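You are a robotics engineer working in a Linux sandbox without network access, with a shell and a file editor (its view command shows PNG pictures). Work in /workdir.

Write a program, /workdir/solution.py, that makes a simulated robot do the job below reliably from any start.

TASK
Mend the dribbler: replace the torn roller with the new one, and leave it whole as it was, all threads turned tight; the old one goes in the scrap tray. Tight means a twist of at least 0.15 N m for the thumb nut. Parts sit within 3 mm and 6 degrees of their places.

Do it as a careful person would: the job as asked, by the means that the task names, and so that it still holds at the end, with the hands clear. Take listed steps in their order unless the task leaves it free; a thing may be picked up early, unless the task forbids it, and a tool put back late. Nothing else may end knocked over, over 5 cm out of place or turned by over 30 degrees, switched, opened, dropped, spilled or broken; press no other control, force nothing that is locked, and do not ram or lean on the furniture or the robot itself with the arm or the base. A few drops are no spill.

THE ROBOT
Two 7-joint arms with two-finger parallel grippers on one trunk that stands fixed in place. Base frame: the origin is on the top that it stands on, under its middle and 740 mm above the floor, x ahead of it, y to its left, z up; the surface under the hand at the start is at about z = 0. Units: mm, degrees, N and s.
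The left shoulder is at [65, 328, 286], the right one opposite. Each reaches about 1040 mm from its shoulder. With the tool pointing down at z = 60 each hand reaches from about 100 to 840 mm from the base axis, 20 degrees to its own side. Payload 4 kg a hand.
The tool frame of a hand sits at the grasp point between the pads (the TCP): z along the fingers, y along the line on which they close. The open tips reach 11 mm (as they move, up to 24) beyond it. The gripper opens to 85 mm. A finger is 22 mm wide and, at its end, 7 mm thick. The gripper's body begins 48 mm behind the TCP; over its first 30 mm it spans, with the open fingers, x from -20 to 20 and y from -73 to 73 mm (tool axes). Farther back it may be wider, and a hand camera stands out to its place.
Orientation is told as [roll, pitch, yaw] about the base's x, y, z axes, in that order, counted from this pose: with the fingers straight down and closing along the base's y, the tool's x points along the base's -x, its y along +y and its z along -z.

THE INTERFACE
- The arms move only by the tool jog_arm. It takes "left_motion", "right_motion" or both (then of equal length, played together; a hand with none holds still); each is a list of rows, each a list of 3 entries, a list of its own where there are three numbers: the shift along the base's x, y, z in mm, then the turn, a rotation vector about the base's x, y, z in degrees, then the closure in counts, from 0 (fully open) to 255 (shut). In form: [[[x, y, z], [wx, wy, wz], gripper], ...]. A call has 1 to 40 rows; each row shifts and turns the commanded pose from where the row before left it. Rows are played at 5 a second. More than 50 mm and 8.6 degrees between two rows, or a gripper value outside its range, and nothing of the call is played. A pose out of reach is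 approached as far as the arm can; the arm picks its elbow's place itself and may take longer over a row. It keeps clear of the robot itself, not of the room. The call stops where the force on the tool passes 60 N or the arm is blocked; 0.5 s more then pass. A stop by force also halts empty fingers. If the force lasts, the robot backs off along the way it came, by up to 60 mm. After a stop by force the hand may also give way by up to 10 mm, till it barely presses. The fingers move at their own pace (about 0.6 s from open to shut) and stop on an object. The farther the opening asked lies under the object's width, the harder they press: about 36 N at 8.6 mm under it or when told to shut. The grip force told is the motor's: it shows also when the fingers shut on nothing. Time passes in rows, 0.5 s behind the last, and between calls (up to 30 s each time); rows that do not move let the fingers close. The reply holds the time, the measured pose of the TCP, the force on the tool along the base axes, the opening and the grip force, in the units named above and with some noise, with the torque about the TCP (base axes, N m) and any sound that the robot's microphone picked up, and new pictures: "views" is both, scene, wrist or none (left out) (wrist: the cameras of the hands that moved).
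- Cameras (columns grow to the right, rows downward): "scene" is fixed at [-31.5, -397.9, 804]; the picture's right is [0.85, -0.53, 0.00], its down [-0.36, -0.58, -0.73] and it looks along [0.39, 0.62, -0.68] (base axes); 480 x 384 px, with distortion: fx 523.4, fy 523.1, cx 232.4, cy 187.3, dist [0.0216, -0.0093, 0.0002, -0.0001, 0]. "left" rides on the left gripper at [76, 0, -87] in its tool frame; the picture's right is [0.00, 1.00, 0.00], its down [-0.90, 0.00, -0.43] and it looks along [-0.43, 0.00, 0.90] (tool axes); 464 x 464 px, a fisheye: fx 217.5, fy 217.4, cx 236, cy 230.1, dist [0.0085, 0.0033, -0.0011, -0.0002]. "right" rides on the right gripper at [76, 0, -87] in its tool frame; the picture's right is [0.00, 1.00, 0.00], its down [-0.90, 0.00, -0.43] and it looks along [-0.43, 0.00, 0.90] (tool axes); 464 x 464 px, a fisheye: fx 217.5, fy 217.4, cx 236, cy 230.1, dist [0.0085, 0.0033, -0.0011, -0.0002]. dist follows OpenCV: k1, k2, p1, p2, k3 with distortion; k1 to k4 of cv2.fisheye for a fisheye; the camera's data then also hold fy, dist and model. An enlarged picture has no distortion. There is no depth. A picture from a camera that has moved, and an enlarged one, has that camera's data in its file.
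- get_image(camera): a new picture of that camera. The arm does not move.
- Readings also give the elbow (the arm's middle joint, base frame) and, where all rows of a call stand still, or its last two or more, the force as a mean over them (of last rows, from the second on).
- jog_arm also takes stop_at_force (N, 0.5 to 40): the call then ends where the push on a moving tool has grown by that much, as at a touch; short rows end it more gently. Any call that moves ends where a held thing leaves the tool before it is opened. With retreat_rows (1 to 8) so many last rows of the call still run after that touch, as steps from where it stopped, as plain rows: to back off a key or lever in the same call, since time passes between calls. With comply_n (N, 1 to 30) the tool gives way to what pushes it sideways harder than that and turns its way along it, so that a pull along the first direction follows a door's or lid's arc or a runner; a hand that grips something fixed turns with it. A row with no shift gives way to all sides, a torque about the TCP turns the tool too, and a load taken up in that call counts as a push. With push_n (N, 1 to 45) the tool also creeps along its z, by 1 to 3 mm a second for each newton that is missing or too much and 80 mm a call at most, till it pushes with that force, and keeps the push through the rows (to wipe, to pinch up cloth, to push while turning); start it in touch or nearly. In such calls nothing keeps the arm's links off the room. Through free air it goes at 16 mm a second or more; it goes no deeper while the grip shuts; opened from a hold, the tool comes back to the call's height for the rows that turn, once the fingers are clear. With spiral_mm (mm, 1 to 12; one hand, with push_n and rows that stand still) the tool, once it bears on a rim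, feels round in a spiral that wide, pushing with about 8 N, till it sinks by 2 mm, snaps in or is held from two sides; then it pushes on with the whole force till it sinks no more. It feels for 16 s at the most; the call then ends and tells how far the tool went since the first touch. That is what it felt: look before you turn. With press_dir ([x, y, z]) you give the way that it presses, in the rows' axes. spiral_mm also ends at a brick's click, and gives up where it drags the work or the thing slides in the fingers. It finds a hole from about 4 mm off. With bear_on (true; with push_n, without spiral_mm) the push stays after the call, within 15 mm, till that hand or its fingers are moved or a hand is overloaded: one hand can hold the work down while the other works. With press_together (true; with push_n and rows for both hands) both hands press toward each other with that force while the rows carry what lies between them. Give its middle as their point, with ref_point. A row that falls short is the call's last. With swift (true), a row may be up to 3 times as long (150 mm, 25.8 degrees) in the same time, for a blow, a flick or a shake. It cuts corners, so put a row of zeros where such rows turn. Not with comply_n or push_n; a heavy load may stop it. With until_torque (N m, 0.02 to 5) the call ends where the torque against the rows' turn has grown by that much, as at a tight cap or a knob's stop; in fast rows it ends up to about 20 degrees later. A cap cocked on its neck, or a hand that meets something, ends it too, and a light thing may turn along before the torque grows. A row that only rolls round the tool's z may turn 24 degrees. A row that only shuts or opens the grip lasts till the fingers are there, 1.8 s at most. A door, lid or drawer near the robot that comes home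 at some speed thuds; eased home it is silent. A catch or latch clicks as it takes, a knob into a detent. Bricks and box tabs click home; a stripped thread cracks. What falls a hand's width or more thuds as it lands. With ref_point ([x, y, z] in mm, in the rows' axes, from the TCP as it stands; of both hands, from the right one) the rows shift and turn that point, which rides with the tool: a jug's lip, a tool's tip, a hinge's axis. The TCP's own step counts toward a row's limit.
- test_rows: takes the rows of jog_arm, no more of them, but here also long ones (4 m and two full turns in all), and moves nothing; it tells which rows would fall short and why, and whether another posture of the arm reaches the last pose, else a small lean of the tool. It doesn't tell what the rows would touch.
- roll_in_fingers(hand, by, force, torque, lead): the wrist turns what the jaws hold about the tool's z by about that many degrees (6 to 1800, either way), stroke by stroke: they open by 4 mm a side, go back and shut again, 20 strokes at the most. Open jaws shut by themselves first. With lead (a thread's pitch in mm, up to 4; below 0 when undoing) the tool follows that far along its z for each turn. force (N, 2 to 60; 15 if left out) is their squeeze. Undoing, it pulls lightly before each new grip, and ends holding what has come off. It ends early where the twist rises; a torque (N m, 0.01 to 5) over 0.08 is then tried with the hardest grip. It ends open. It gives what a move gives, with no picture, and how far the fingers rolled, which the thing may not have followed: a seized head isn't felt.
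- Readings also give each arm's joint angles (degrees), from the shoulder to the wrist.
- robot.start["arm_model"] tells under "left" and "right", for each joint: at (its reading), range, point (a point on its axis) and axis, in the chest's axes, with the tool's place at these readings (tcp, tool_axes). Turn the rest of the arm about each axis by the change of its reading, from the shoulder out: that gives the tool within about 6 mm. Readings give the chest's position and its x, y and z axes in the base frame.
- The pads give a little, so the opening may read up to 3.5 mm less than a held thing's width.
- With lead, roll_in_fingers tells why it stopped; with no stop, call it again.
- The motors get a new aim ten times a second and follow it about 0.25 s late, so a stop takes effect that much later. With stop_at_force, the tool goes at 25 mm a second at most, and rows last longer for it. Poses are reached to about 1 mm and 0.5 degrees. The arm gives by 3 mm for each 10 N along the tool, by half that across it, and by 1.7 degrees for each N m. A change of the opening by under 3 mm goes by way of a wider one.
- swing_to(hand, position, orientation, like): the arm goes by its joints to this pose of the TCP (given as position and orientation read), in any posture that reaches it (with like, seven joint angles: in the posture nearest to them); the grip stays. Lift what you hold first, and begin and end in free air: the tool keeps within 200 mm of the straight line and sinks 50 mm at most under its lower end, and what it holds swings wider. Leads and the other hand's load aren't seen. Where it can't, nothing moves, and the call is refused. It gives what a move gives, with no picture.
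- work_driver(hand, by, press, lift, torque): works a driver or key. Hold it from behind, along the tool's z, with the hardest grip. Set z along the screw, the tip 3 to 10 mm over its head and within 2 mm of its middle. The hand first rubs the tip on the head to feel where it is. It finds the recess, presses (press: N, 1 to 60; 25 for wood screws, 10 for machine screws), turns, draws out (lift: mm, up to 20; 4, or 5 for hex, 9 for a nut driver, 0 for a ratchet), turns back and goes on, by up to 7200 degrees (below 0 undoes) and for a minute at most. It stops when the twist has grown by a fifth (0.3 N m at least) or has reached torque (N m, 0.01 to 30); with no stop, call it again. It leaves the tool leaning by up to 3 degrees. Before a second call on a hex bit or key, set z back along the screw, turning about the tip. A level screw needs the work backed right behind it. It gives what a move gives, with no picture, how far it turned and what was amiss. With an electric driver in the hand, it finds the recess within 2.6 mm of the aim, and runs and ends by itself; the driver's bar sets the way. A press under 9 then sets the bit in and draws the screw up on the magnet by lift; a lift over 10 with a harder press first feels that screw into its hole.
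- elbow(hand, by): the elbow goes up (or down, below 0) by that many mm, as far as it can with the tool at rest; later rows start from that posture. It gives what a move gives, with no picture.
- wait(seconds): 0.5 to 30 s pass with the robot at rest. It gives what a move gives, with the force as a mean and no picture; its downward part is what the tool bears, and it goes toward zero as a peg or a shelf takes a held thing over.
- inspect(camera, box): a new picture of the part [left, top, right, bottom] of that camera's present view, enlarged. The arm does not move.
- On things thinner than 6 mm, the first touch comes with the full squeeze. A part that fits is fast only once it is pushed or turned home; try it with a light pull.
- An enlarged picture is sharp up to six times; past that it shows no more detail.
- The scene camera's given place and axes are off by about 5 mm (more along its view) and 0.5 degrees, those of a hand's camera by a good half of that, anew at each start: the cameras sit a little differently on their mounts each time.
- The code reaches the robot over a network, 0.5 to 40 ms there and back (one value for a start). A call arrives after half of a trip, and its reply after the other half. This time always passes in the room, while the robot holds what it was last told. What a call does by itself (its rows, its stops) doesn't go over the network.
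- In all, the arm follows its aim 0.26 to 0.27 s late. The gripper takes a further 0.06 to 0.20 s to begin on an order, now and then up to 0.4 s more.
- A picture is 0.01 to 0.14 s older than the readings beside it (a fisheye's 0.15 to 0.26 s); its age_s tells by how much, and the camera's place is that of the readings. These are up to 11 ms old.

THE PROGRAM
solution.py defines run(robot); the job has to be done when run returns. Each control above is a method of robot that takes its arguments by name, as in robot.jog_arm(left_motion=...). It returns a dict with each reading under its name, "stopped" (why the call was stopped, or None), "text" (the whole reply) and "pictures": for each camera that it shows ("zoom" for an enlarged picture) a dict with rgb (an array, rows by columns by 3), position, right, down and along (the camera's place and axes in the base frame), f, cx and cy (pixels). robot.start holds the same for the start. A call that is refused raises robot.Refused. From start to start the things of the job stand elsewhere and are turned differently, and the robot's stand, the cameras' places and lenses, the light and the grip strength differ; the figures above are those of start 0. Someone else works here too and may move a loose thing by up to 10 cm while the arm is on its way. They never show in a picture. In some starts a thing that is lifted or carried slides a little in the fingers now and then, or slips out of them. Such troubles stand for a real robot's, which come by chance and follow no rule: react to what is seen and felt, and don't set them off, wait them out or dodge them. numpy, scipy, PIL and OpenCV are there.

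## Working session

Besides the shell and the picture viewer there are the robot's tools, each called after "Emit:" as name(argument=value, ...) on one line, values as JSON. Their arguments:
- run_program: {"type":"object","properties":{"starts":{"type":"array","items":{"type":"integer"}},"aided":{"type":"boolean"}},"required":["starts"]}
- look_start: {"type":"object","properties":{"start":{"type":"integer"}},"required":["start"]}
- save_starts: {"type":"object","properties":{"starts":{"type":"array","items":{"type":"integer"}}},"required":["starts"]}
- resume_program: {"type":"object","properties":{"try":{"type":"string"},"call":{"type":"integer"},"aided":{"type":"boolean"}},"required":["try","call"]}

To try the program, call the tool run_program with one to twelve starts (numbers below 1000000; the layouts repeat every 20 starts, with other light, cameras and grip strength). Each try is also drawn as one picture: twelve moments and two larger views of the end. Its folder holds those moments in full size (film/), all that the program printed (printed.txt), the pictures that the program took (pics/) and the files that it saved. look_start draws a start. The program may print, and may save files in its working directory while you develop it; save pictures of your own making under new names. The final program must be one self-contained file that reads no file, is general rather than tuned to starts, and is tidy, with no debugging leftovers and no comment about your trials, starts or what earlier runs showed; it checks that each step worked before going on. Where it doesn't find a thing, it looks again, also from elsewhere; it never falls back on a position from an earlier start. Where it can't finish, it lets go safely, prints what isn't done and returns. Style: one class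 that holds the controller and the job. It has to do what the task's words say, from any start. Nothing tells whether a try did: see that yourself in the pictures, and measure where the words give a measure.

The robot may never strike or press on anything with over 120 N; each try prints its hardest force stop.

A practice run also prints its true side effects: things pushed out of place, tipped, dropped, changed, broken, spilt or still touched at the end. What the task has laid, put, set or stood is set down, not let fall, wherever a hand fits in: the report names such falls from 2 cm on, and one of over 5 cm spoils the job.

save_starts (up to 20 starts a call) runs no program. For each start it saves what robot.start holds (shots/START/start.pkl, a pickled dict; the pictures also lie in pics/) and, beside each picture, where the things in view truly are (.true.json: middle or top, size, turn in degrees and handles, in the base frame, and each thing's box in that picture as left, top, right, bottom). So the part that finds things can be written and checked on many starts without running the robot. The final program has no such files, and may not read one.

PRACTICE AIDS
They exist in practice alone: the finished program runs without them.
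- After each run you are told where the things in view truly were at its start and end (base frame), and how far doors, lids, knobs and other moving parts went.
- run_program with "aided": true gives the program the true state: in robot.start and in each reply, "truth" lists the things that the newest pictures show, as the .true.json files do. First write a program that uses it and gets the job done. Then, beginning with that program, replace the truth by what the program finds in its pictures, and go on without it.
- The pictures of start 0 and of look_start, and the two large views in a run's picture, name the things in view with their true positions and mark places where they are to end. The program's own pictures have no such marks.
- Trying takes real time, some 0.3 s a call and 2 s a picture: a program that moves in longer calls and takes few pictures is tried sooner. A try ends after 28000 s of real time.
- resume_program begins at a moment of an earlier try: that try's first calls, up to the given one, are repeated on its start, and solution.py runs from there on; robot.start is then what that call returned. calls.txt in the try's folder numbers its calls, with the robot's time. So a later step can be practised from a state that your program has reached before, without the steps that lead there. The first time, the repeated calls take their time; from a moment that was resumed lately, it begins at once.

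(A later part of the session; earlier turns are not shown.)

```bash
cd /workdir && sed -n 420,900p solution.py
```

```text
def best_fit(cams, guess, outlines, spread, axes=np.eye(3)):
    """The best of three fits that begin at different places along the part's x axis."""
    fits = [fit_pose(cams, guess @ level(shift), outlines, spread, axes) for shift in (0, -7, 7)]
    return max(fits, key=lambda found: found[1] - gap(found[0], guess) / 400)


def facing_side(cam, roller, places):
    """For each of these places along a roller, points across the side that faces the camera."""
    eye = apply(inv(roller), cam.pose[:3, 3])
    angle = np.arctan2(eye[2], eye[1]) + np.linspace(-1, 1, 15)
    return apply(roller, [[[x, 8.5 * np.cos(a), 8.5 * np.sin(a)] for a in angle] for x in places])


def gear_ahead(cam, roller):
    """How much more brass there is at the end of the rubber to which the x axis points than at the other."""
    beyond = np.arange(9)
    ahead, behind = (colours(cam, np.vstack(facing_side(cam, roller, places)))
                     for places in (RUBBER[1] + beyond, RUBBER[0] - beyond))
    return brass(ahead).mean() - brass(behind).mean()


def slid_to_ends(cams, roller):
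    """The roller's pose, slid along its axis till the colour is even up to the rubber's ends and changes there."""
    shifts = np.arange(-15, 15.1, .5)
    merit = -abs(shifts)
    for cam, (end, outward) in product(cams, zip(RUBBER, (-1, 1))):
        px = [project(cam, facing_side(cam, roller, end + shifts + outward * beyond)) for beyond in (-7, -4, -1, 1)]
        steps = np.minimum(norm(np.diff([sample(cam.rgb, p) for p in px], axis=0), axis=-1), 50)
        merit += np.sum((steps[2] - steps[:2].max(0)) * visible(cam, px[0]) * visible(cam, px[-1]), 1)
    return roller @ level(shifts[merit.argmax()])


def holes_ahead(cam, bridge, x):
    """Whether the blue is broken, by holes or nuts, on the side to which the x axis points."""
    spots = np.vstack([ring(r, 9) + [x, y, 0] for r in (.7, 1.8) for y in (-46, 46)])
    ahead, behind = (colours(cam, apply(bridge, spots * [side, 1, 1])) for side in (1, -1))
    return np.mean(blue(ahead) * np.exp(ahead.light)) < np.mean(blue(behind) * np.exp(behind.light))


def block_shown(cams, bridge):
    """How far the pictures are black where the bridge's block should be, or blue where its deck hides it."""
    block, agreement = solid(box(-7, 7, -10, 10, 14, 22)), []
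    for cam in cams:
        eye = apply(inv(bridge), cam.pose[:3, 3])
        crossing = block[:, 0] + (eye[0] - block[:, 0]) * (block[:, 2] - 9) / np.maximum(block[:, 2] - eye[2], 1)
        c = colours(cam, apply(bridge, block))
        agreement.append(np.where((eye[2] < 9) & (abs(crossing) < 23), blue(c), gleaming_black(c)))
    return np.mean(agreement)


# ---------------------------------------------------------------- the table from above

CELL = 2.
GRID = np.stack(np.meshgrid(np.arange(0, 820, CELL), np.arange(-850, 850, CELL), [0.], indexing='ij'), -1)[:, :, 0]


def cells(points):
    index = np.round((points[..., :2] - GRID[0, 0, :2]) / CELL).astype(int)
    return tuple(np.clip(index[..., k], 0, GRID.shape[k] - 1) for k in (0, 1))


def away(pose):
    """Each cell's level distance from the pose."""
    return norm(GRID[..., :2] - pose[:2, 3], axis=-1)


def peak(score):
    return GRID[np.unravel_index(score.argmax(), score.shape)]


def footprint(points):
    return fill_hull(np.zeros(GRID.shape[:2], np.uint8), np.column_stack(cells(points)[::-1])) > 0


def shadow(view, points):
    """The cells that a convex thing covers in a view from above, with a small rim."""
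    dropped = view.eye + (points - view.eye) * (view.eye[2] / (view.eye[2] - points[:, 2:]))
    return ndimage.binary_dilation(footprint(dropped), iterations=2)


def from_above(cam, laden=False):
    """Lays a fisheye picture on the table, and tells what stands on the table from what does not."""
    px = project(cam, GRID)
    off = px - cam.centre
    seen = (off[..., 1] < 20) & (norm(off, axis=-1) < 238) & (abs(off) < 224).all(-1)
    if laden:
        seen &= (off[..., 1] < -75) | (abs(off[..., 0]) > 115)
    c = chroma(sample(cam.rgb, px), cam.tint)
    bare = seen & (not_table(c) < .5) & (c.light > 3.4)
    labels, _ = ndimage.label(ndimage.binary_opening(seen & (bare | ~pale(c))))
    mostly_table = np.flatnonzero(np.bincount(labels[bare & (labels > 0)], minlength=1) > 1500)
    table = ndimage.binary_fill_holes(np.isin(labels, mostly_table))
    return SimpleNamespace(cam=cam, eye=cam.pose[:3, 3], c=c, seen=seen, table=table, bare=bare & table)


def patches(view, mask, z, lengths, widths):
    """The level poses, x along the length, of the patches of this size on the table, taken to be at height z."""
    found, mask = [], mask & view.seen & view.table
    for border in cv2.findContours(mask.astype(np.uint8), cv2.RETR_LIST, cv2.CHAIN_APPROX_NONE)[0]:
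        spots = view.eye + (GRID[border[:, 0, 1], border[:, 0, 0]] - view.eye) * (1 - z / view.eye[2])
        (x, y), (length, width), yaw = cv2.minAreaRect(spots[:, :2].astype(np.float32))
        if length < width:
            length, width, yaw = width, length, yaw + 90
        outer = cv2.contourArea(border, oriented=True) < 0
        if outer and lengths[0] < length + CELL < lengths[1] and widths[0] < width + CELL < widths[1]:
            found.append(level(x, y, z, yaw))
    return found


def spot_dribbler(view):
    """The dribbler is a blue bar on a wooden plate with table round it, unlike its printed likeness."""
    for bar in patches(view, blue(view.c) > .6, 55, (88, 125), (36, 62)):
        pose = level(*bar[:2, 3], 0, heading(bar) + 90)
        if not holes_ahead(view.cam, pose @ BRIDGE_SEAT, 15):
            pose = pose @ level(yaw=180)
        plate = footprint(apply(pose, PLATE))
        around = footprint(apply(pose, box(-80, 70, -105, 105, 0, 0))) & ~plate
        if wooden(view.c)[plate].mean() > .2 and view.bare[around].mean() > .3:
            return pose
    return None


def spot_tray(view):
    return next((p @ level(z=-25) for p in patches(view, red(view.c) > .5, 25, (140, 190), (82, 128))), None)


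def is_empty(cam, tray):
    floor = apply(tray, [[x, y, 12] for x in range(-30, 31, 4) for y in range(-38, 39, 2)])
    return red(colours(cam, floor)).mean() > .9


def spot_leaflet(view, near):
    """The footprint of the leaning leaflet, from the longest straight border of the table nearby."""
    border = GRID[view.table & ndimage.binary_dilation(view.seen & ~view.table)][:, :2] - near[:2, 3]
    close = border[norm(border, axis=1) < 300]
    votes = np.array([np.histogram(close @ level(yaw=yaw)[:2, 0], np.arange(40, 305, 5))[0] for yaw in range(360)])
    yaw, depth = np.unravel_index(votes.argmax(), votes.shape)
    if votes.max() < 35:
        return None
    pose = level(*near[:2, 3], 0, yaw) @ level(42.5 + 5 * depth)
    local = apply(inv(pose), np.column_stack([border + near[:2, 3], np.zeros(len(border))]))
    along = np.sort(local[abs(local[:, 0]) < 6, 1])
    run = max(np.split(along, np.flatnonzero(np.diff(along) > 110) + 1), key=len)
    return SimpleNamespace(pose=pose, span=(run[0] - 6, run[-1] + 6))


# ---------------------------------------------------------------- the loose parts

def part(name, outlines, bounds, **measures):
    """A kind of part, or a way of holding one.

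    Its measures are: width, between the pads; opening, of the fingers that take it; room, the bare
    table that it needs round it; and, for a roller or nut, hold, the TCP's height over its origin.
    """
    return SimpleNamespace(name=name, outlines=outlines, bounds=bounds, **measures)


ROLLER = dict(bounds=box(-53, 53, -9, 9, -9, 9), width=18, opening=32, hold=17, room=78)
NEW_ROLLER = part('new roller', rubber_outlines(gleaming_orange, orange), **ROLLER)
TORN_ROLLER = part('torn roller', rubber_outlines(grey, grey), **ROLLER)
NUT = part('thumb nut', [NUT_OUTLINE, BORE_OUTLINE], box(-12, 12, -12, 12, 0, 14),
           width=24, opening=36, hold=27.5, room=55)
BRIDGE = part('bridge', [BRIDGE_OUTLINE], np.vstack([box(-23, 23, -54, 54, 0, 9), box(-13, 10, -15, 15, 9, 25)]),
              width=30, opening=46, room=88)
BRIDGE_ENDWAYS = part('bridge', BRIDGE.outlines, BRIDGE.bounds, width=23, opening=39, room=88)
BRIDGE_BY_FOOT = part('bridge', BRIDGE.outlines, BRIDGE.bounds, width=16, opening=28, room=88)
BRIDGE_REVERSED = level(z=12) @ pitched(180)        # the same deck with the block on its other side
ROLLER_REVERSED = level(sum(RUBBER), 0, 0, 180)     # the same rubber with the gear at its other end
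NUT_REVERSED = level(z=18) @ pitched(180)           # the same knurl with the boss on its other side
NUT_ON_RIM = level(z=12) @ pitched(90) @ level(z=-9)


def grey_bars(view):
    """The merits and level poses of the bars that look like the torn roller: grey, of its size, brass at an end."""
    c, shade = view.c, view.c.light - np.median(view.c.light[view.bare])
    rubber = ramp(np.hypot(c.r - .32, c.b - .04), .1, .05) * ramp(shade, -.8, -.55) * ramp(shade, .4, .25) * view.seen
    bar = np.zeros((61, 61), np.float32)
    bar[16:45, 28:33], bar[16:45, [21, 22, 38, 39]], bar[[2, 3, 4, 56, 57, 58], 28:33] = 1 / 145, -.6 / 116, -.7 / 30
    yaws = np.arange(0, 180, 7.5)
    scores = np.array([cv2.filter2D(rubber.astype(np.float32), -1, ndimage.rotate(bar, yaw, reshape=False, order=1))
                       for yaw in yaws])
    score, found = scores.max(0) * ndimage.maximum_filter(view.table, 41), []
    end, flank = solid(box(24, 48, -8, 8, 0, 0)), solid(box(-30, 30, 18, 30, 0, 0))
    while score.max() > .5:
        spot = peak(score)
        pose = level(*view.eye + (spot - view.eye) * (1 - 9 / view.eye[2]), yaws[scores[(..., *cells(spot))].argmax()])
        gear, paper = (max(colour(colours(view.cam, apply(pose, side * points))).mean() for side in (1, -1))
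                       for colour, points in ((brass, end), (pale, flank)))
        found.append((score.max() + 6 * min(gear, .04) - .3 * paper, pose))
        score[away(frame(spot)) < 45] = 0
    return found


def sightings(view, item):
    """How well and where the view shows something like this part, if it lay on the table."""
    c = view.c
    if item is TORN_ROLLER:
        return [(merit, p @ level(-np.mean(RUBBER))) for merit, p in grey_bars(view)]
    if item is NEW_ROLLER:
        return [(1, p @ level(-np.mean(RUBBER))) for colour in (orange, glaring_orange)
                for p in patches(view, colour(c) > .5, 9, (48, 95), (9, 30))]
    if item is BRIDGE:
        return [(1, p @ level(z=-9, yaw=90)) for p in patches(view, blue(c) > .6, 9, (88, 145), (12, 72))]
    masks = ~view.bare, ndimage.binary_closing(brass(c) > .5)
    return [(1, p @ level(z=-9)) for mask in masks for p in patches(view, mask, 9, (19, 42), (11, 38))
            if gleaming_brass(colours(view.cam, apply(p, ring(5, 0)))).mean() > .25]


def guesses_from(eye, item, sighting):
    """The poses that a part may have, the likeliest first, if it was sighted so from this eye."""
    sight = eye - sighting[:3, 3]
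    poses = [level(*sight * rise / sight[2]) @ sighting for rise in (0, 14, 30, 46, 60)]
    if item is NUT:
        return poses + [pose @ level(yaw=yaw) @ NUT_ON_RIM for pose in poses[:2] for yaw in range(0, 180, 30)]
    slopes = [frame(axes=turn(axis * angle)) for axis in np.eye(3)[int(item is not BRIDGE):2] for angle in (35, -35)]
    on_edge = [poses[1] @ pitched(angle) for angle in (125, -125) if item is BRIDGE]
    return poses + on_edge + [pose @ slope for pose in poses[1:4:2] for slope in slopes]


def fit_part(cams, item, guess):
    """The pose of a part that lies near the guess in all these pictures, and how well it fits."""
    spread = [8, 8, 6, .5, .5, 15] if item is NUT else [8, 8, 6, 5, 5, 8]
    pose, quality = best_fit(cams, guess, item.outlines, spread)
    if item is NUT:
        fits = [fit_pose(cams, pose @ way_up, item.outlines, spread) for way_up in (np.eye(4), NUT_REVERSED)]
        pose, quality = max(fits, key=lambda found: found[1])
    if item is BRIDGE:
        if block_shown(cams, pose) < .5:
            pose, quality = fit_pose(cams, pose @ BRIDGE_REVERSED, item.outlines, spread)
        quality *= min(block_shown(cams, pose) + .1, 1)
        if not holes_ahead(cams[-1], pose, 12):
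            pose = pose @ level(yaw=180)
    if item in (NEW_ROLLER, TORN_ROLLER):
        pose, quality = fit_pose(cams, pose, item.outlines[:1], spread, reaches=(20, 12, 6, 3))
        pose = slid_to_ends(cams, unrolled(pose, UP))
        if sum(gear_ahead(cam, pose) for cam in cams) < 0:
            pose = pose @ ROLLER_REVERSED
    return pose, quality


def bridge_grasps(item, pose):
    """The bridge is taken by its block, from above or, if it stands on its edge, from the side; else by a foot."""
    if item is BRIDGE:
        tips = [(0, level(z=11.7))] + [(0, level(-1.5, 0, 23.5) @ pitched(side)) for side in (90, -90)]
    elif item is BRIDGE_ENDWAYS:
        tips = [(15, level(-1.5, 0, 11 + abs(lean) / 5, 90) @ pitched(lean)) for lean in (12, -12, 22, -22, 32, -32)]
    else:
        tips = [(35, level(0, foot, 4.7 - abs(lean) / 6) @ pitched(180 + lean))
                for foot in (46, -46) for lean in (0, 25, -25, 50, -50)]
    poses = [(cost, pose @ tip @ level(z=TIP, yaw=yaw) @ DOWN) for cost, tip in tips for yaw in (0, 180)]
    return [(cost + 60 * (1 + grasp[2, 2]), grasp) for cost, grasp in poses if grasp[2, 2] < -.4]


def grasps(item, pose):
    """The tool poses in which a part that lies so can be taken, each with a cost.

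    A nut or bridge that has toppled is taken with the hand leaning, so that leaning the other way rights it.
    """
    if item.name == BRIDGE.name:
        return bridge_grasps(item, pose)
    if item is not NUT:
        return [(abs(shift) / 5 + 2 * (abs(shift) > 9) + abs(lean) / 6 + rise,
                 pose @ frame((shift, 0, 0), turn([lean, 0, 0])) @ level(z=item.hold + rise, yaw=yaw) @ DOWN)
                for shift in (0, 7, -7, 15, -15, 23, -23) for lean in (0, 8, -8, 16, -16, 26, -26)
                for rise in (0, 2.5) for yaw in (0, 180)]
    middle, (x, y, z) = apply(pose, [0, 0, 9]), pose[:3, 2]
    yaws = range(0, 360, 15) if abs(z) > .9 else [np.degrees(np.arctan2(-y, -x)) + yaw for yaw in (0, 180)]
    leans = [(0, 0)] if z > .9 else [(0, -25), (8, -12), (16, 0)]
    inset = level(-6, 0, -21.5) if z < -.9 else level(z=9 - item.hold)
    shifts = (0, 6, -6) if abs(z) > .9 else (0, 6, -6, 11, -11)
    poses = [(cost + shift ** 2 / 12, level(*middle, yaw) @ pitched(lean) @ DOWN @ level(shift) @ inset)
             for yaw in yaws for cost, lean in leans for shift in shifts]
    return [(cost + 18 * (grasp[:3, 0] @ pose[:3, 2] < -.6), grasp) for cost, grasp in poses]


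def crowding(heights, inland):
    """A function that tells how near a set of points comes to what stands on the table, or may stand beyond it."""
    heights = np.where(inland > 0, heights, 500).astype(np.float32)
    widened = [cv2.dilate(heights, cv2.getStructuringElement(cv2.MORPH_ELLIPSE, (size, size))) for size in (7, 5, 3, 1)]

    def cost(points):
        where = cells(points)
        hits = np.array([np.sum(points[:, 2] < wide[where] + .8) for wide in widened])
        return (hits > 0) @ [1, 2, 6, 25] + hits[-1] / 5
    return cost


def required(found, name):
    if found is None:
        raise LookupError(f'the {name} is not to be seen')
    return found


class DribblerMender:
    """Moves the arms and does the job.

    A LookupError means that a part is not where it should be, and the step is tried again;
    a RuntimeError ends the job.
    """

    def __init__(self, robot):
        self.robot = robot
        self.reply = robot.start
        self.hand = self.worker = self.helper = None
        self.aim = self.opening = None          # what the moving hand was last told
        self.mounts, self.aside = {}, {}        # for each hand, its camera's pose on it and where it waits
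        self.load = self.held = None            # the part in the hand, and its pose in the tool frame
        self.slack = 0.                         # how much lower the part may hang, if that pose is in doubt
        self.dribbler = self.leaflet = self.view = None
        self.clutter = np.full(GRID.shape[:2], 32.)
        self.covered = True                     # whether the bridge is on
        self.roller_out = False                 # whether the torn roller has left its seat
        self.studs = [SimpleNamespace(seat=None, has_nut=True) for _ in NUT_SEATS]
        self.bad_places, self.false_leads, self.failed_grasps = [], [], []

    # ------------------------------------------------------------ readings and motion

    def reading(self, name):
        return self.reply[f'{self.hand}_{name}']

    def tool(self):
        axes = Rotation.from_euler('xyz', self.reading('orientation'), degrees=True).as_matrix()
        return frame(self.reading('position'), axes) @ DOWN

    def use(self, hand):
        """Makes this hand the one that moves and looks."""
        self.hand, self.opening = hand, WIDE
        self.aim = self.tool()
        self.mounts.setdefault(hand, inv(self.aim) @ given_pose(self.robot.start['pictures'][hand]))

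    def shoulder(self, hand=None):
        joint = self.robot.start['arm_model'][hand or self.hand]['point'][1]
        return level(*(np.array(self.robot.start['chest position']) + joint))

    def bearing(self, pose):
        x, y = pose[:2, 3] - self.shoulder()[:2, 3]
        return np.degrees(np.arctan2(y, x))

    def posture(self, goal):
        """The wrist's distance from the shoulder, its bend and its roll at the goal, with the elbow at its highest."""
        line = apply(goal, [0, 0, -WRIST]) - self.shoulder()[:3, 3]
        span = norm(line)
        drop = np.arccos(np.clip((span ** 2 + FOREARM ** 2 - UPPER_ARM ** 2) / (2 * span * FOREARM), -1, 1))
        slope = max(np.arcsin(line[2] / span) - drop, -1.5)
        outward = np.r_[line[:2] / norm(line[:2]), 0]
        x, y, z = (outward * np.cos(slope) + UP * np.sin(slope)) @ goal[:3, :3]
        bend = np.arctan2((outward * np.sin(slope) - UP * np.cos(slope)) @ goal[:3, 2], z)
        return SimpleNamespace(span=span, bend=np.degrees(bend), roll=np.degrees(np.arctan2(y, x)))

    def last_joint(self):
        """The last joint's angle, counted anticlockwise from above for either arm."""
        arm = self.robot.start['arm_model'][self.hand]
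        return -np.sign(np.dot(arm['axis'][6], arm['tool_axes'][2])) * self.reading('joint angles')[6]

    def wrist(self, goal=None):
        """The last joint's angle, now or at the goal, if the elbow were at its highest.

        It is zero where the tool's x axis points away from the shoulder.
        """
        joint = self.last_joint()
        now = joint + wrap(self.posture(self.aim).roll - joint)
        if goal is None:
            return now
        then = self.posture(goal).roll
        return then + 360 * np.sign(now) if abs(then) > 172 and then * now < 0 else then

    def upright(self, place, wrist):
        """The tool pointing down at this place, with the last joint at this angle."""
        return level(*place, self.bearing(frame(place)) + wrist - 180) @ DOWN

    def stretch(self, goal):
        """A cost that grows as the goal takes the arm too far out or in, or the wrist too straight or bent."""
        arm = self.posture(goal)
        return (max(arm.span - 705, 255 - arm.span, 0) + max(arm.bend - 105, 15 - arm.bend, 0)) / 5

    def strain(self, goal):
        """The stretch, and costs for taking the last joint far or towards its stops, and the wrist near the chest."""
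        wrist, near_chest = self.wrist(goal), max(160 - apply(goal, [0, 0, -WRIST])[0], 0)
        return self.stretch(goal) + max(abs(wrist) - 140, 0) / 20 + abs(wrist - self.wrist()) / 250 + near_chest / 10

    def row(self, shift=STILL, spin=STILL):
        counts = int(np.clip(round((WIDE - self.opening) * 3), 0, 255))
        return [[float(v) for v in shift], [float(v) for v in spin], counts]

    def way_to(self, goal, step=35.):
        return between(self.aim, goal, step)

    def roomy_way_to(self, goal, step):
        """Poses that turn the way the wrist has room for, and never while the tool leans far."""
        start, end = righted(self.aim), righted(goal)
        wrist = self.wrist() + wrap(self.posture(start).roll - self.wrist())
        way = between(start, end, step, self.wrist(end) - wrist + wrap(self.bearing(end) - self.bearing(start)))
        if start is not self.aim:
            way = between(self.aim, start) + way[1:]
        return way if end is goal else way + between(end, goal)[1:]

    def rows_along(self, way):
        return [self.row(b[:3, 3] - a[:3, 3], turn_vector(b[:3, :3] @ a[:3, :3].T)) for a, b in zip(way, way[1:])]

    def rolling(self, angle):
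        count = int(np.ceil(abs(angle) / 20.01))
        return [self.row(spin=UP * angle / count) for _ in range(count)]

    def play(self, rows, **options):
        """Plays the rows and keeps track of the commanded pose. Tells whether they were stopped."""
        for first in range(0, len(rows), 40):
            batch = rows[first:first + 40]
            self.reply = self.robot.jog_arm(**{f'{self.hand}_motion': batch}, **options)
            for shift, spin, _ in batch:
                self.aim = nudged(self.aim, np.r_[shift, spin])
            if self.reply['stopped'] or 'push_n' in options:
                self.aim = self.tool()
                break
        if self.load and self.reading('gripper_width') < self.load.width - 6:
            lost, self.load, self.slack = self.load, None, 0.
            raise LookupError(f'the {lost.name} slipped out of the fingers')
        return bool(self.reply['stopped'])

    def settle(self, tolerance=8.):
        """Draws the aim a little towards the pose that is read in free air; tells whether the two agree."""
        tool = self.tool()
        miss = np.r_[tool[:3, 3] - self.aim[:3, 3], turn_vector(tool[:3, :3] @ self.aim[:3, :3].T)]
        there = norm(miss[:3]) < tolerance and norm(miss[3:]) < tolerance / 2
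        self.aim = nudged(self.aim, miss * .2) if there else tool
        return there

    def follow(self, way):
        """Moves through free air along these poses. If it cannot get to the last, it goes back the way it came."""
        goal, rest = way[-1], way
        for tolerance in (4, 4, 8):
            if self.play(self.rows_along(rest) + [self.row()]) and 'left the tool' not in self.reply['stopped']:
                break
            if self.settle(tolerance) and norm(self.aim[:3, 3] - goal[:3, 3]) < tolerance:
                return
            rest = self.way_to(goal, 20)
        reached = np.argmax([likeness(pose, self.aim) for pose in way])
        self.play(self.rows_along(self.way_to(way[reached]) + way[:reached][::-1]) + [self.row()])
        self.settle()
        raise LookupError(f'the hand did not get to {goal[:3, 3].round()}')

    def move(self, goal, step=35.):
        self.follow(self.way_to(goal, step))

    def feel_to(self, goal, step=1.5, force=3.):
        """Moves gently towards the goal. Tells whether something was touched on the way."""
        return self.play(self.rows_along(self.way_to(goal, step)), stop_at_force=force)

    def set_fingers(self, opening):
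        self.opening = opening
        if opening > SHUT:
            self.load, self.slack = None, 0.
        self.play([self.row()])

    def grips_width(self, item):
        return -5 < self.reading('gripper_width') - item.width < 2.5

    def raise_elbow(self):
        if not self.load and abs(self.wrist() - self.last_joint()) > 25:
            self.reply = self.robot.elbow(hand=self.hand, by=300)

    def glide(self, goal, step=45.):
        """Moves through free air, turning the way that the wrist has room for, and keeps the elbow up."""
        self.raise_elbow()
        self.follow(self.roomy_way_to(goal, step))
        self.raise_elbow()

    def can_visit(self, goal):
        """Whether the arm can bring the tool down to the goal, and away again."""
        over, back = level(z=80) @ goal, goal @ level(z=-45)
        way = self.roomy_way_to(over, 45)[::3] + [over, goal, back, righted(level(z=70) @ back)]
        return 'fall short' not in self.robot.test_rows(**{f'{self.hand}_motion': self.rows_along(way)})['text']

    def choose(self, plans):
        """Of plans that each begin with a cost and a tool pose, the cheapest that the arm can carry out."""
        plans = sorted(plans, key=lambda plan: plan[0])[:200]
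        costs = np.array([plan[0] for plan in plans], float)
        for _ in range(8):
            best = plans[costs.argmin()]
            if self.can_visit(best[1]):
                return best
            costs += [30 * likeness(plan[1], best[1]) ** .5 for plan in plans]
```

```bash
cd /workdir && sed -n 900,1260p solution.py
```

```text
            costs += [30 * likeness(plan[1], best[1]) ** .5 for plan in plans]
        return plans[0]

    def safe_height(self, start, end):
        """How high the tool must be on a straight way between two poses to pass over all that stands there."""
        way = end[:2, 3] - start[:2, 3]
        share = np.clip((GRID[..., :2] - start[:2, 3]) @ way / max(way @ way, 1e-6), 0, 1)
        distance = norm(GRID[..., :2] - start[:2, 3] - share[..., None] * way, axis=-1)
        heights = self.heights()
        return max(heights[distance < 75].max() + 48, heights[distance < 110].max() - 40)

    def travel(self, goal, opening=None, step=45.):
        """Goes to the goal over whatever stands between. The goal is raised if it is lower than is safe."""
        safe = self.safe_height(self.aim, goal)
        if self.aim[2, 3] < safe - 4:
            self.move(righted(level(z=safe - self.aim[2, 3]) @ self.aim), 25)
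        self.opening = opening or self.opening
        self.glide(level(z=max(safe - goal[2, 3], 0)) @ goal, step)

    def carry(self, goal):
        """Takes the load to over the goal, all the way as low as is safe, so that it has not far to fall."""
        way = self.roomy_way_to(goal, 18)
        heights = ndimage.maximum_filter(np.maximum(self.heights(), 26), 7) + 10 + self.slack
        body = np.vstack([hand_points(self.load.width), apply(self.held, solid(self.load.bounds))])
        swept = np.array([apply(level(z=-pose[2, 3]) @ pose, body) for pose in way])
        lowest = ndimage.maximum_filter1d((heights[cells(swept)] - swept[..., 2]).max(1), 3)
        lowest[0] = max(lowest[0], self.aim[2, 3])
        steps = np.arange(len(way))
        profile = (lowest - 22 * abs(steps - steps[:, None])).max(1)
        way = [level(z=z - pose[2, 3]) @ pose for z, pose in zip(profile, way)]
        self.follow(self.way_to(way[0], 15) + way)

    def stand_aside(self):
        high = level(z=400 - self.aim[2, 3]) @ self.aim
        if not self.stretch(high):
            self.move(high)
        self.travel(self.upright(self.aside[self.hand][:3, 3], np.clip(self.wrist(), -140, 140)), step=25)

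    def change_to(self, hand):
        if hand != self.hand:
            self.stand_aside()
            self.use(hand)

    def unflip_wrist(self):
        """Swings the wrist back if it has come to bend the other way, which leaves it no room to roll."""
        usual = self.robot.start[f'{self.hand}_joint angles']
        for spin in (0, 90, -90, 180):
            if self.reading('joint angles')[5] * usual[5] > 0:
                return
            with suppress(LookupError):
                self.stand_aside()
            if self.aim[2, 3] < 230:
                raise LookupError('the arm has no room to turn its wrist back')
            *arm, twist, bend, roll = self.reading('joint angles')
            like = usual if spin else [*arm, wrap(twist + 180), -bend, wrap(roll + 180)]
            with suppress(self.robot.Refused):
                self.reply = self.robot.swing_to(hand=self.hand, position=self.aside[self.hand][:3, 3].tolist(),
                                                 orientation=[0, 0, float(wrap(tool_yaw(self.aim) + spin))], like=like)
            self.aim = self.tool()

    # ------------------------------------------------------------ looking

    def camera(self, picture):
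        table = table_colour(self.robot.start['pictures'][self.hand])
        return camera(picture, self.tool() @ self.mounts[self.hand], table)

    def look(self):
        return self.camera(self.robot.get_image(camera=self.hand)['pictures'][self.hand])

    def look_close(self, points):
        """An enlarged picture of these points, taken with the arm at rest, with the fingers masked."""
        self.play([self.row()] * 2)
        whole = self.camera(self.robot.start['pictures'][self.hand])
        px = project(whole, points)
        half = np.clip(np.ptp(px, axis=0).max() / 2 + 14, 45, 150)
        middle = np.clip((px.min(0) + px.max(0)) / 2, half, whole.rgb.shape[0] - half)
        area = [int(v) for v in (*(middle - half), *(middle + half))]
        cam = self.camera(self.robot.inspect(camera=self.hand, box=area)['pictures']['zoom'])
        cam.hidden = np.zeros(cam.rgb.shape[:2], np.uint8)
        for side in (-1, 1):
            finger = finger_points(self.reading('gripper_width') - 1, side, 45)
            fill_hull(cam.hidden, project(cam, apply(self.tool(), finger)))
        return cam

    def note(self, view):
        """Notes what the view shows to stand on the table."""
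        self.view = view
        clutter = np.where(view.bare, 0., np.where(wooden(view.c), 12., 32.))
        clutter[shadow(view, apply(self.dribbler, np.vstack([PLATE, box(-25, 25, -58, 58, 0, 72)])))] = 0
        self.clutter[view.seen] = ndimage.median_filter(clutter, 3)[view.seen]
        return view

    def survey(self, x=40, y=-50, yaw=0):
        """Looks at the table from high over a place in the dribbler's frame."""
        stand = self.dribbler @ level(x, y, 330, yaw) @ DOWN
        self.travel(self.upright(stand[:3, 3], np.clip(self.wrist(stand), -160, 160)), None if self.load else WIDE)
        view = self.note(from_above(self.look(), laden=bool(self.load)))
        if not self.load and (yaw == 0 or self.leaflet is None):
            self.leaflet = spot_leaflet(view, self.dribbler) or self.leaflet
        return view

    def search(self, spot):
        """Surveys the table from one place after another till spot(view) gives something."""
        for stand in ((40, -50, 0), (40, -190, 0), (-30, -50, 180), (-50, 60, 0), (0, -120, -90)):
            found = spot(self.survey(*stand))
            if found is not None:
                return found
        return None

    def look_round(self, spot):
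        """Looks four ways from where the hand is, till spot(view) gives something."""
        for wrist in np.copysign(1, self.wrist()) * np.array([135, 45, -45, -135]):
            self.glide(self.upright(self.aim[:3, 3], wrist))
            found = spot(from_above(self.look()))
            if found is not None:
                return found
        return None

    def inland(self):
        """How far each cell lies inside what is known to be table; beyond that there may be walls."""
        known = [GRID[self.clutter == 0]] + [apply(self.shoulder(hand), ring(130, 0)) for hand in self.mounts]
        if self.leaflet:
            known.append(apply(self.leaflet.pose, box(0, LEAFLET_DEPTH - 40, *self.leaflet.span, 0, 0)))
        return ndimage.distance_transform_edt(footprint(np.vstack(known))) * CELL

    def heights(self):
        """How high things stand on each cell of the table."""
        heights = self.clutter.copy()
        for block in BODY + COVER * self.covered:
            covered = footprint(apply(self.dribbler, block))
            heights[covered] = np.maximum(heights[covered], block[:, 2].max())
        if self.leaflet:
            x, y, _ = np.moveaxis(apply(inv(self.leaflet.pose), GRID), -1, 0)
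            under = (x > -3) & (x < LEAFLET_DEPTH) & (y > self.leaflet.span[0]) & (y < self.leaflet.span[1])
            heights[under] = np.minimum((x[under] + 3) * LEAFLET_SLOPE, 268)
        return heights

    def spot_part(self, view, item, near):
        """Where the view shows such a part, if it lay on the table; of equal ones, the nearest to `near`."""
        needed = np.where(self.inland() > 40, .62, np.inf)
        for hand in self.mounts:
            needed[away(self.shoulder(hand)) < 120] = np.inf
        for cheek, stud in zip(CHEEKS, self.studs):
            needed[shadow(view, apply(self.dribbler, cheek))] += .25
            if item is NUT and stud.has_nut:
                needed[shadow(view, apply(stud.seat, NUT.bounds))] = np.inf
        ranked = []
        for merit, pose in sightings(view, item):
            doubt = sum(gap(pose, lead) < 25 for lead in self.false_leads)
            if merit > needed[cells(pose[:3, 3])] and doubt < 3:
                ranked.append((gap(pose, near) + 200 * doubt - 1500 * merit, pose))
        return min(ranked, key=lambda entry: entry[0])[1] if ranked else None

    def find(self, item, near):
        """Roughly where a loose part lies. If it is not round the dribbler, both hands look farther afield."""
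        def spot(view):
            return self.spot_part(self.note(view), item, near)

        rough = self.search(spot)
        for hand in (self.worker, self.helper):
            if rough is None:
                self.change_to(hand)
                self.stand_aside()
                rough = self.look_round(spot)
        self.change_to(self.worker)
        return required(rough, item.name)

    def look_down_on(self, item, rough):
        """Spots a part again from as nearly over it as the hand can safely get."""
        reach = away(self.shoulder())
        score = np.where((self.inland() > 150) & (reach > 270) & (reach < 560), -away(rough), -np.inf)
        self.travel(self.upright(peak(score) + 300 * UP, 0), WIDE)
        again = self.spot_part(self.note(from_above(self.look())), item, rough)
        if again is None or gap(again, rough) > 130:
            raise LookupError(f'the {item.name} is not where it seemed to be')
        return again

    def locate(self, item, guesses, over):
        """Looks at a part from two sides, ending at the tool pose `over`, and gives its exact pose."""
        beside = min((over @ level(y=side) for side in (55, -55)),
                     key=lambda pose: max(self.safe_height(pose, pose), 120) + gap(pose, self.dribbler) / 10)
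        cams, fits = [], []
        for pose in (beside, over):
            self.travel(pose, item.opening)
            if self.aim[2, 3] > pose[2, 3] + 20:
                self.travel(pose)
            cams.append(self.look_close(np.vstack([apply(guess, item.bounds) for guess in guesses])))
        for guess in guesses:
            fits.append(fit_part(cams, item, guess))
            if fits[-1][1] > .85:
                break
        pose, quality = max(fits, key=lambda found: found[1])
        if quality < .55:
            raise LookupError(f'the {item.name} is not where it was')
        return pose

    def doubt_load(self):
        self.slack = .8 * np.ptp(self.load.bounds, axis=0).max()

    def measure_load(self):
        """Finds anew how the part lies in the fingers, and lays it aside if that cannot be told."""
        tool, item = self.tool(), self.load
        cam = self.look_close(apply(tool @ self.held, item.bounds))
        pose, quality = best_fit([cam], tool @ self.held, item.outlines, [3, .4, 3, .1, 3, .4], tool[:3, :3])
        if quality > .4:
            self.held, self.slack = inv(tool) @ pose, 0.
        else:
            self.doubt_load()
        if self.slack or not self.lies_square():
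            self.park()
            raise LookupError(f'the {item.name} did not lie as it should in the fingers')

    # ------------------------------------------------------------ taking and putting down

    def plan_grasp(self, item, pose, seat):
        """The tool pose, opening and kind of hold that take the part most squarely, with room for the hand."""
        self.clutter[shadow(self.view, apply(pose, item.bounds))] = 0
        crowded = crowding(self.heights(), self.inland())
        plans = []
        for kind, narrower in product([item] + [BRIDGE_ENDWAYS, BRIDGE_BY_FOOT] * (item is BRIDGE), (0, 6)):
            hand = hand_points(kind.opening - narrower)
            for cost, grasp in grasps(kind, pose):
                cost += crowded(apply(grasp, hand)) + self.strain(grasp) + narrower / 4
                cost += sum(12 * likeness(grasp, failed) for failed in self.failed_grasps)
                if seat is not None and grasp[:3, 2] @ pose[:3, 2] < -.8:
                    cost += self.strain(seat @ inv(pose) @ grasp)
                plans.append((cost, grasp, kind.opening - narrower, kind))
        return self.choose(plans)[1:]

    def take(self, item, pose, grasp):
        """Comes down round a part from over it, shuts the fingers on it and lifts it."""
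        opening = self.opening
        if self.feel_to(grasp, 5, 4) and apply(inv(grasp), self.aim[:3, 3])[2] > -9:
            self.move(self.aim @ level(z=-1.5))     # a finger stands on something beside the part
            self.set_fingers(item.width + 3)
            self.feel_to(grasp, 2, 4)
        arrived = (abs(apply(inv(grasp), self.tool()[:3, 3])) < [6, 4, 7]).all()
        if arrived:
            self.set_fingers(SHUT)
        if arrived and self.grips_width(item):
            self.load, self.held = item, inv(self.tool()) @ pose
            self.held[1, 3] = (inv(grasp) @ pose)[1, 3]
            if item in (NEW_ROLLER, TORN_ROLLER):
                self.held = unrolled(self.held, -UP)
            if not self.feel_to(level(z=25) @ self.aim, 5, 15):
                return
        self.set_fingers(opening)
        self.move(self.aim @ level(z=-30))
        raise LookupError(f'the fingers did not get the {item.name}')

    def pick_up(self, item, rough, seat=None):
        """Locates a part that was spotted and takes it, with a last look just before the hand comes down."""
        self.false_leads.append(rough)
        if gap(rough, frame(self.view.eye)) > 280:
            rough = self.look_down_on(item, rough)
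        self.clutter[shadow(self.view, apply(rough, item.bounds * 1.15))] = 0
        grasp, opening, _ = self.plan_grasp(item, rough, seat)
        if not self.inland()[cells(apply(grasp, hand_points(opening)))].all():
            raise LookupError(f'the {item.name} lies too near the edge of the table')
        self.failed_grasps.append(grasp)
        pose = self.locate(item, guesses_from(self.view.eye, item, rough), level(z=80) @ grasp)
        under = [stud for stud in self.studs if item is NUT and gap(pose, stud.seat) < 3]
        if under and under[0].has_nut:
            raise LookupError('the thumb nut that was seen is not a loose one')
        self.false_leads.pop()
        if under and pose[2, 2] > .9:
            return self.unscrew(under[0], THREAD_RISE - 1)
        first = self.failed_grasps.pop()
        grasp, opening, item = self.plan_grasp(item, pose, seat)
        self.failed_grasps += [first, grasp]
        self.travel(grasp @ level(z=-70), opening)
        self.move(grasp @ level(z=-42))
        cam = self.look_close(apply(pose, item.bounds))
        still, quality = fit_pose([cam], pose, item.outlines, [4, 4, .01, .01, .01, 3])
        if quality < .45 or gap(still, pose) > 4:
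            raise LookupError(f'the {item.name} has moved')
        self.take(item, pose, grasp)
        self.failed_grasps.clear()

    def fetch(self, item, near, seat=None):
        """Finds a loose part and picks it up. The other hand brings it back if it has strayed out of reach."""
        rough = self.find(item, near)
        if self.stretch(self.plan_grasp(item, rough, seat)[0]) > 4 or gap(rough, self.aside[self.helper]) < 180:
            self.change_to(self.helper)
            self.pick_up(item, rough)
            self.park()
            raise LookupError(f'the {item.name} had strayed out of reach')
        self.pick_up(item, rough, seat)

    def lies_square(self):
        """Whether the load lies in the fingers so that it can be seated."""
        return self.held[2, 2] < -np.cos(np.radians(8)) and abs(self.held[0, 3]) < 11

    def hold(self, item, seat):
        """Gets a part squarely into the fingers, if need be by laying it down and taking it anew."""
        for _ in range(4):
            if not self.load:
                self.fetch(item, seat, None if item is NUT else seat)
            if self.lies_square():
                return
            self.park()
        raise LookupError(f'the {item.name} cannot be taken squarely')

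    def laying_pose(self):
        """The tool pose that lays the load down at the origin, as nearly upright as the hand can lean.

        A bridge that is held by a foot is set on its edge.
        """
        tool = inv(self.held)
        lean = wanted = wrap(np.degrees(np.arctan2(tool[2, 0], -tool[2, 2])) - 80) + 80
        if self.load is BRIDGE_BY_FOOT:
            wanted = lean - 130 if lean < 190 else lean - 230
        tool = frame(axes=turn((np.clip(wanted, *LEANS) - lean) * tool[:3, 1])) @ tool
        body = np.vstack([hand_points(self.load.width), apply(self.held, self.load.bounds)])
        return level(0, 0, -apply(tool, body)[:, 2].min(), heading(self.aim) - heading(tool)) @ tool

    def free_place(self):
        """The tool pose that lays the load on bare table near the dribbler, with room for it and for the hand."""
        item, heights = self.load, self.heights()
        clear = ndimage.distance_transform_edt(ndimage.binary_closing(heights == 0)) * CELL
        open_air = ndimage.distance_transform_edt(heights < 80) * CELL
        cost = away(self.aim) / 40 + np.maximum(item.room - clear, 0) / 4 + np.maximum(135 - open_air, 0) / 10
        for pose, distance in ((self.dribbler, 220), (self.shoulder(self.worker), 600)):
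            cost += np.maximum(away(pose) - distance, 0) / 15
        keep_off = [(self.shoulder(self.worker), 290), (self.shoulder(self.helper), 220), (level(), 190),
                    (self.aside[self.helper], 260)]
        for pose, distance in keep_off + [(place, 60) for place in self.bad_places]:
            cost += np.maximum(distance + 50 - away(pose), 0) / 40 + np.maximum(distance - away(pose), 0) / 4
        roomy = clear[::5, ::5] > .7 * item.room
        if not roomy.any():
            raise LookupError('there is no free place on the table')
        places = GRID[::5, ::5][roomy]
        crossed = heights[cells(np.linspace(self.aim[:3, 3], places, 24))] > 0
        cost = cost[::5, ::5][roomy] + crossed.mean(0) * away(self.aim)[::5, ::5][roomy] / 20
        flat, hand = self.laying_pose(), hand_points(item.opening)
        tall = ndimage.maximum_filter(np.where(heights > 40, heights + 10, 0), 15)
        crowded = crowding(np.maximum(heights, tall), self.inland())
        goals = [(cost[k], level(*places[k], yaw) @ flat) for k in np.argsort(cost)[:80] for yaw in range(0, 360, 45)]

        def awkwardness(goal):
            near_helper = max(250 - gap(goal @ level(z=-WRIST), self.shoulder(self.helper)), 0)
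            return crowded(apply(goal, hand)) + 2 * self.strain(goal) + near_helper / 20

        if item is BRIDGE_BY_FOOT:                  # it must be taken again there, from the side
            goals = [(cost + min(awkwardness(grasp) for _, grasp in grasps(BRIDGE, goal @ self.held)), goal)
                     for cost, goal in goals]
        return self.choose([(cost + awkwardness(goal), goal) for cost, goal in goals])[1]

    def lay(self, goal):
        """Lowers the load till it rests, with the tool at about the goal, and lets go."""
        item = self.load
        self.move(level(z=18 + self.slack) @ goal, 20)
        if not self.feel_to(level(z=-10) @ goal, 2.5) or self.aim[2, 3] > goal[2, 3] + 15 + self.slack:
            self.doubt_load()
            raise LookupError(f'the {item.name} did not come to rest where it should')
        self.clutter[footprint(apply(self.aim @ self.held, item.bounds))] = 32
        if item is BRIDGE_BY_FOOT:
            self.bad_places.append(self.aim @ self.held)
        self.set_fingers(item.opening)
        self.move(level(z=45) @ self.aim, 15)
```

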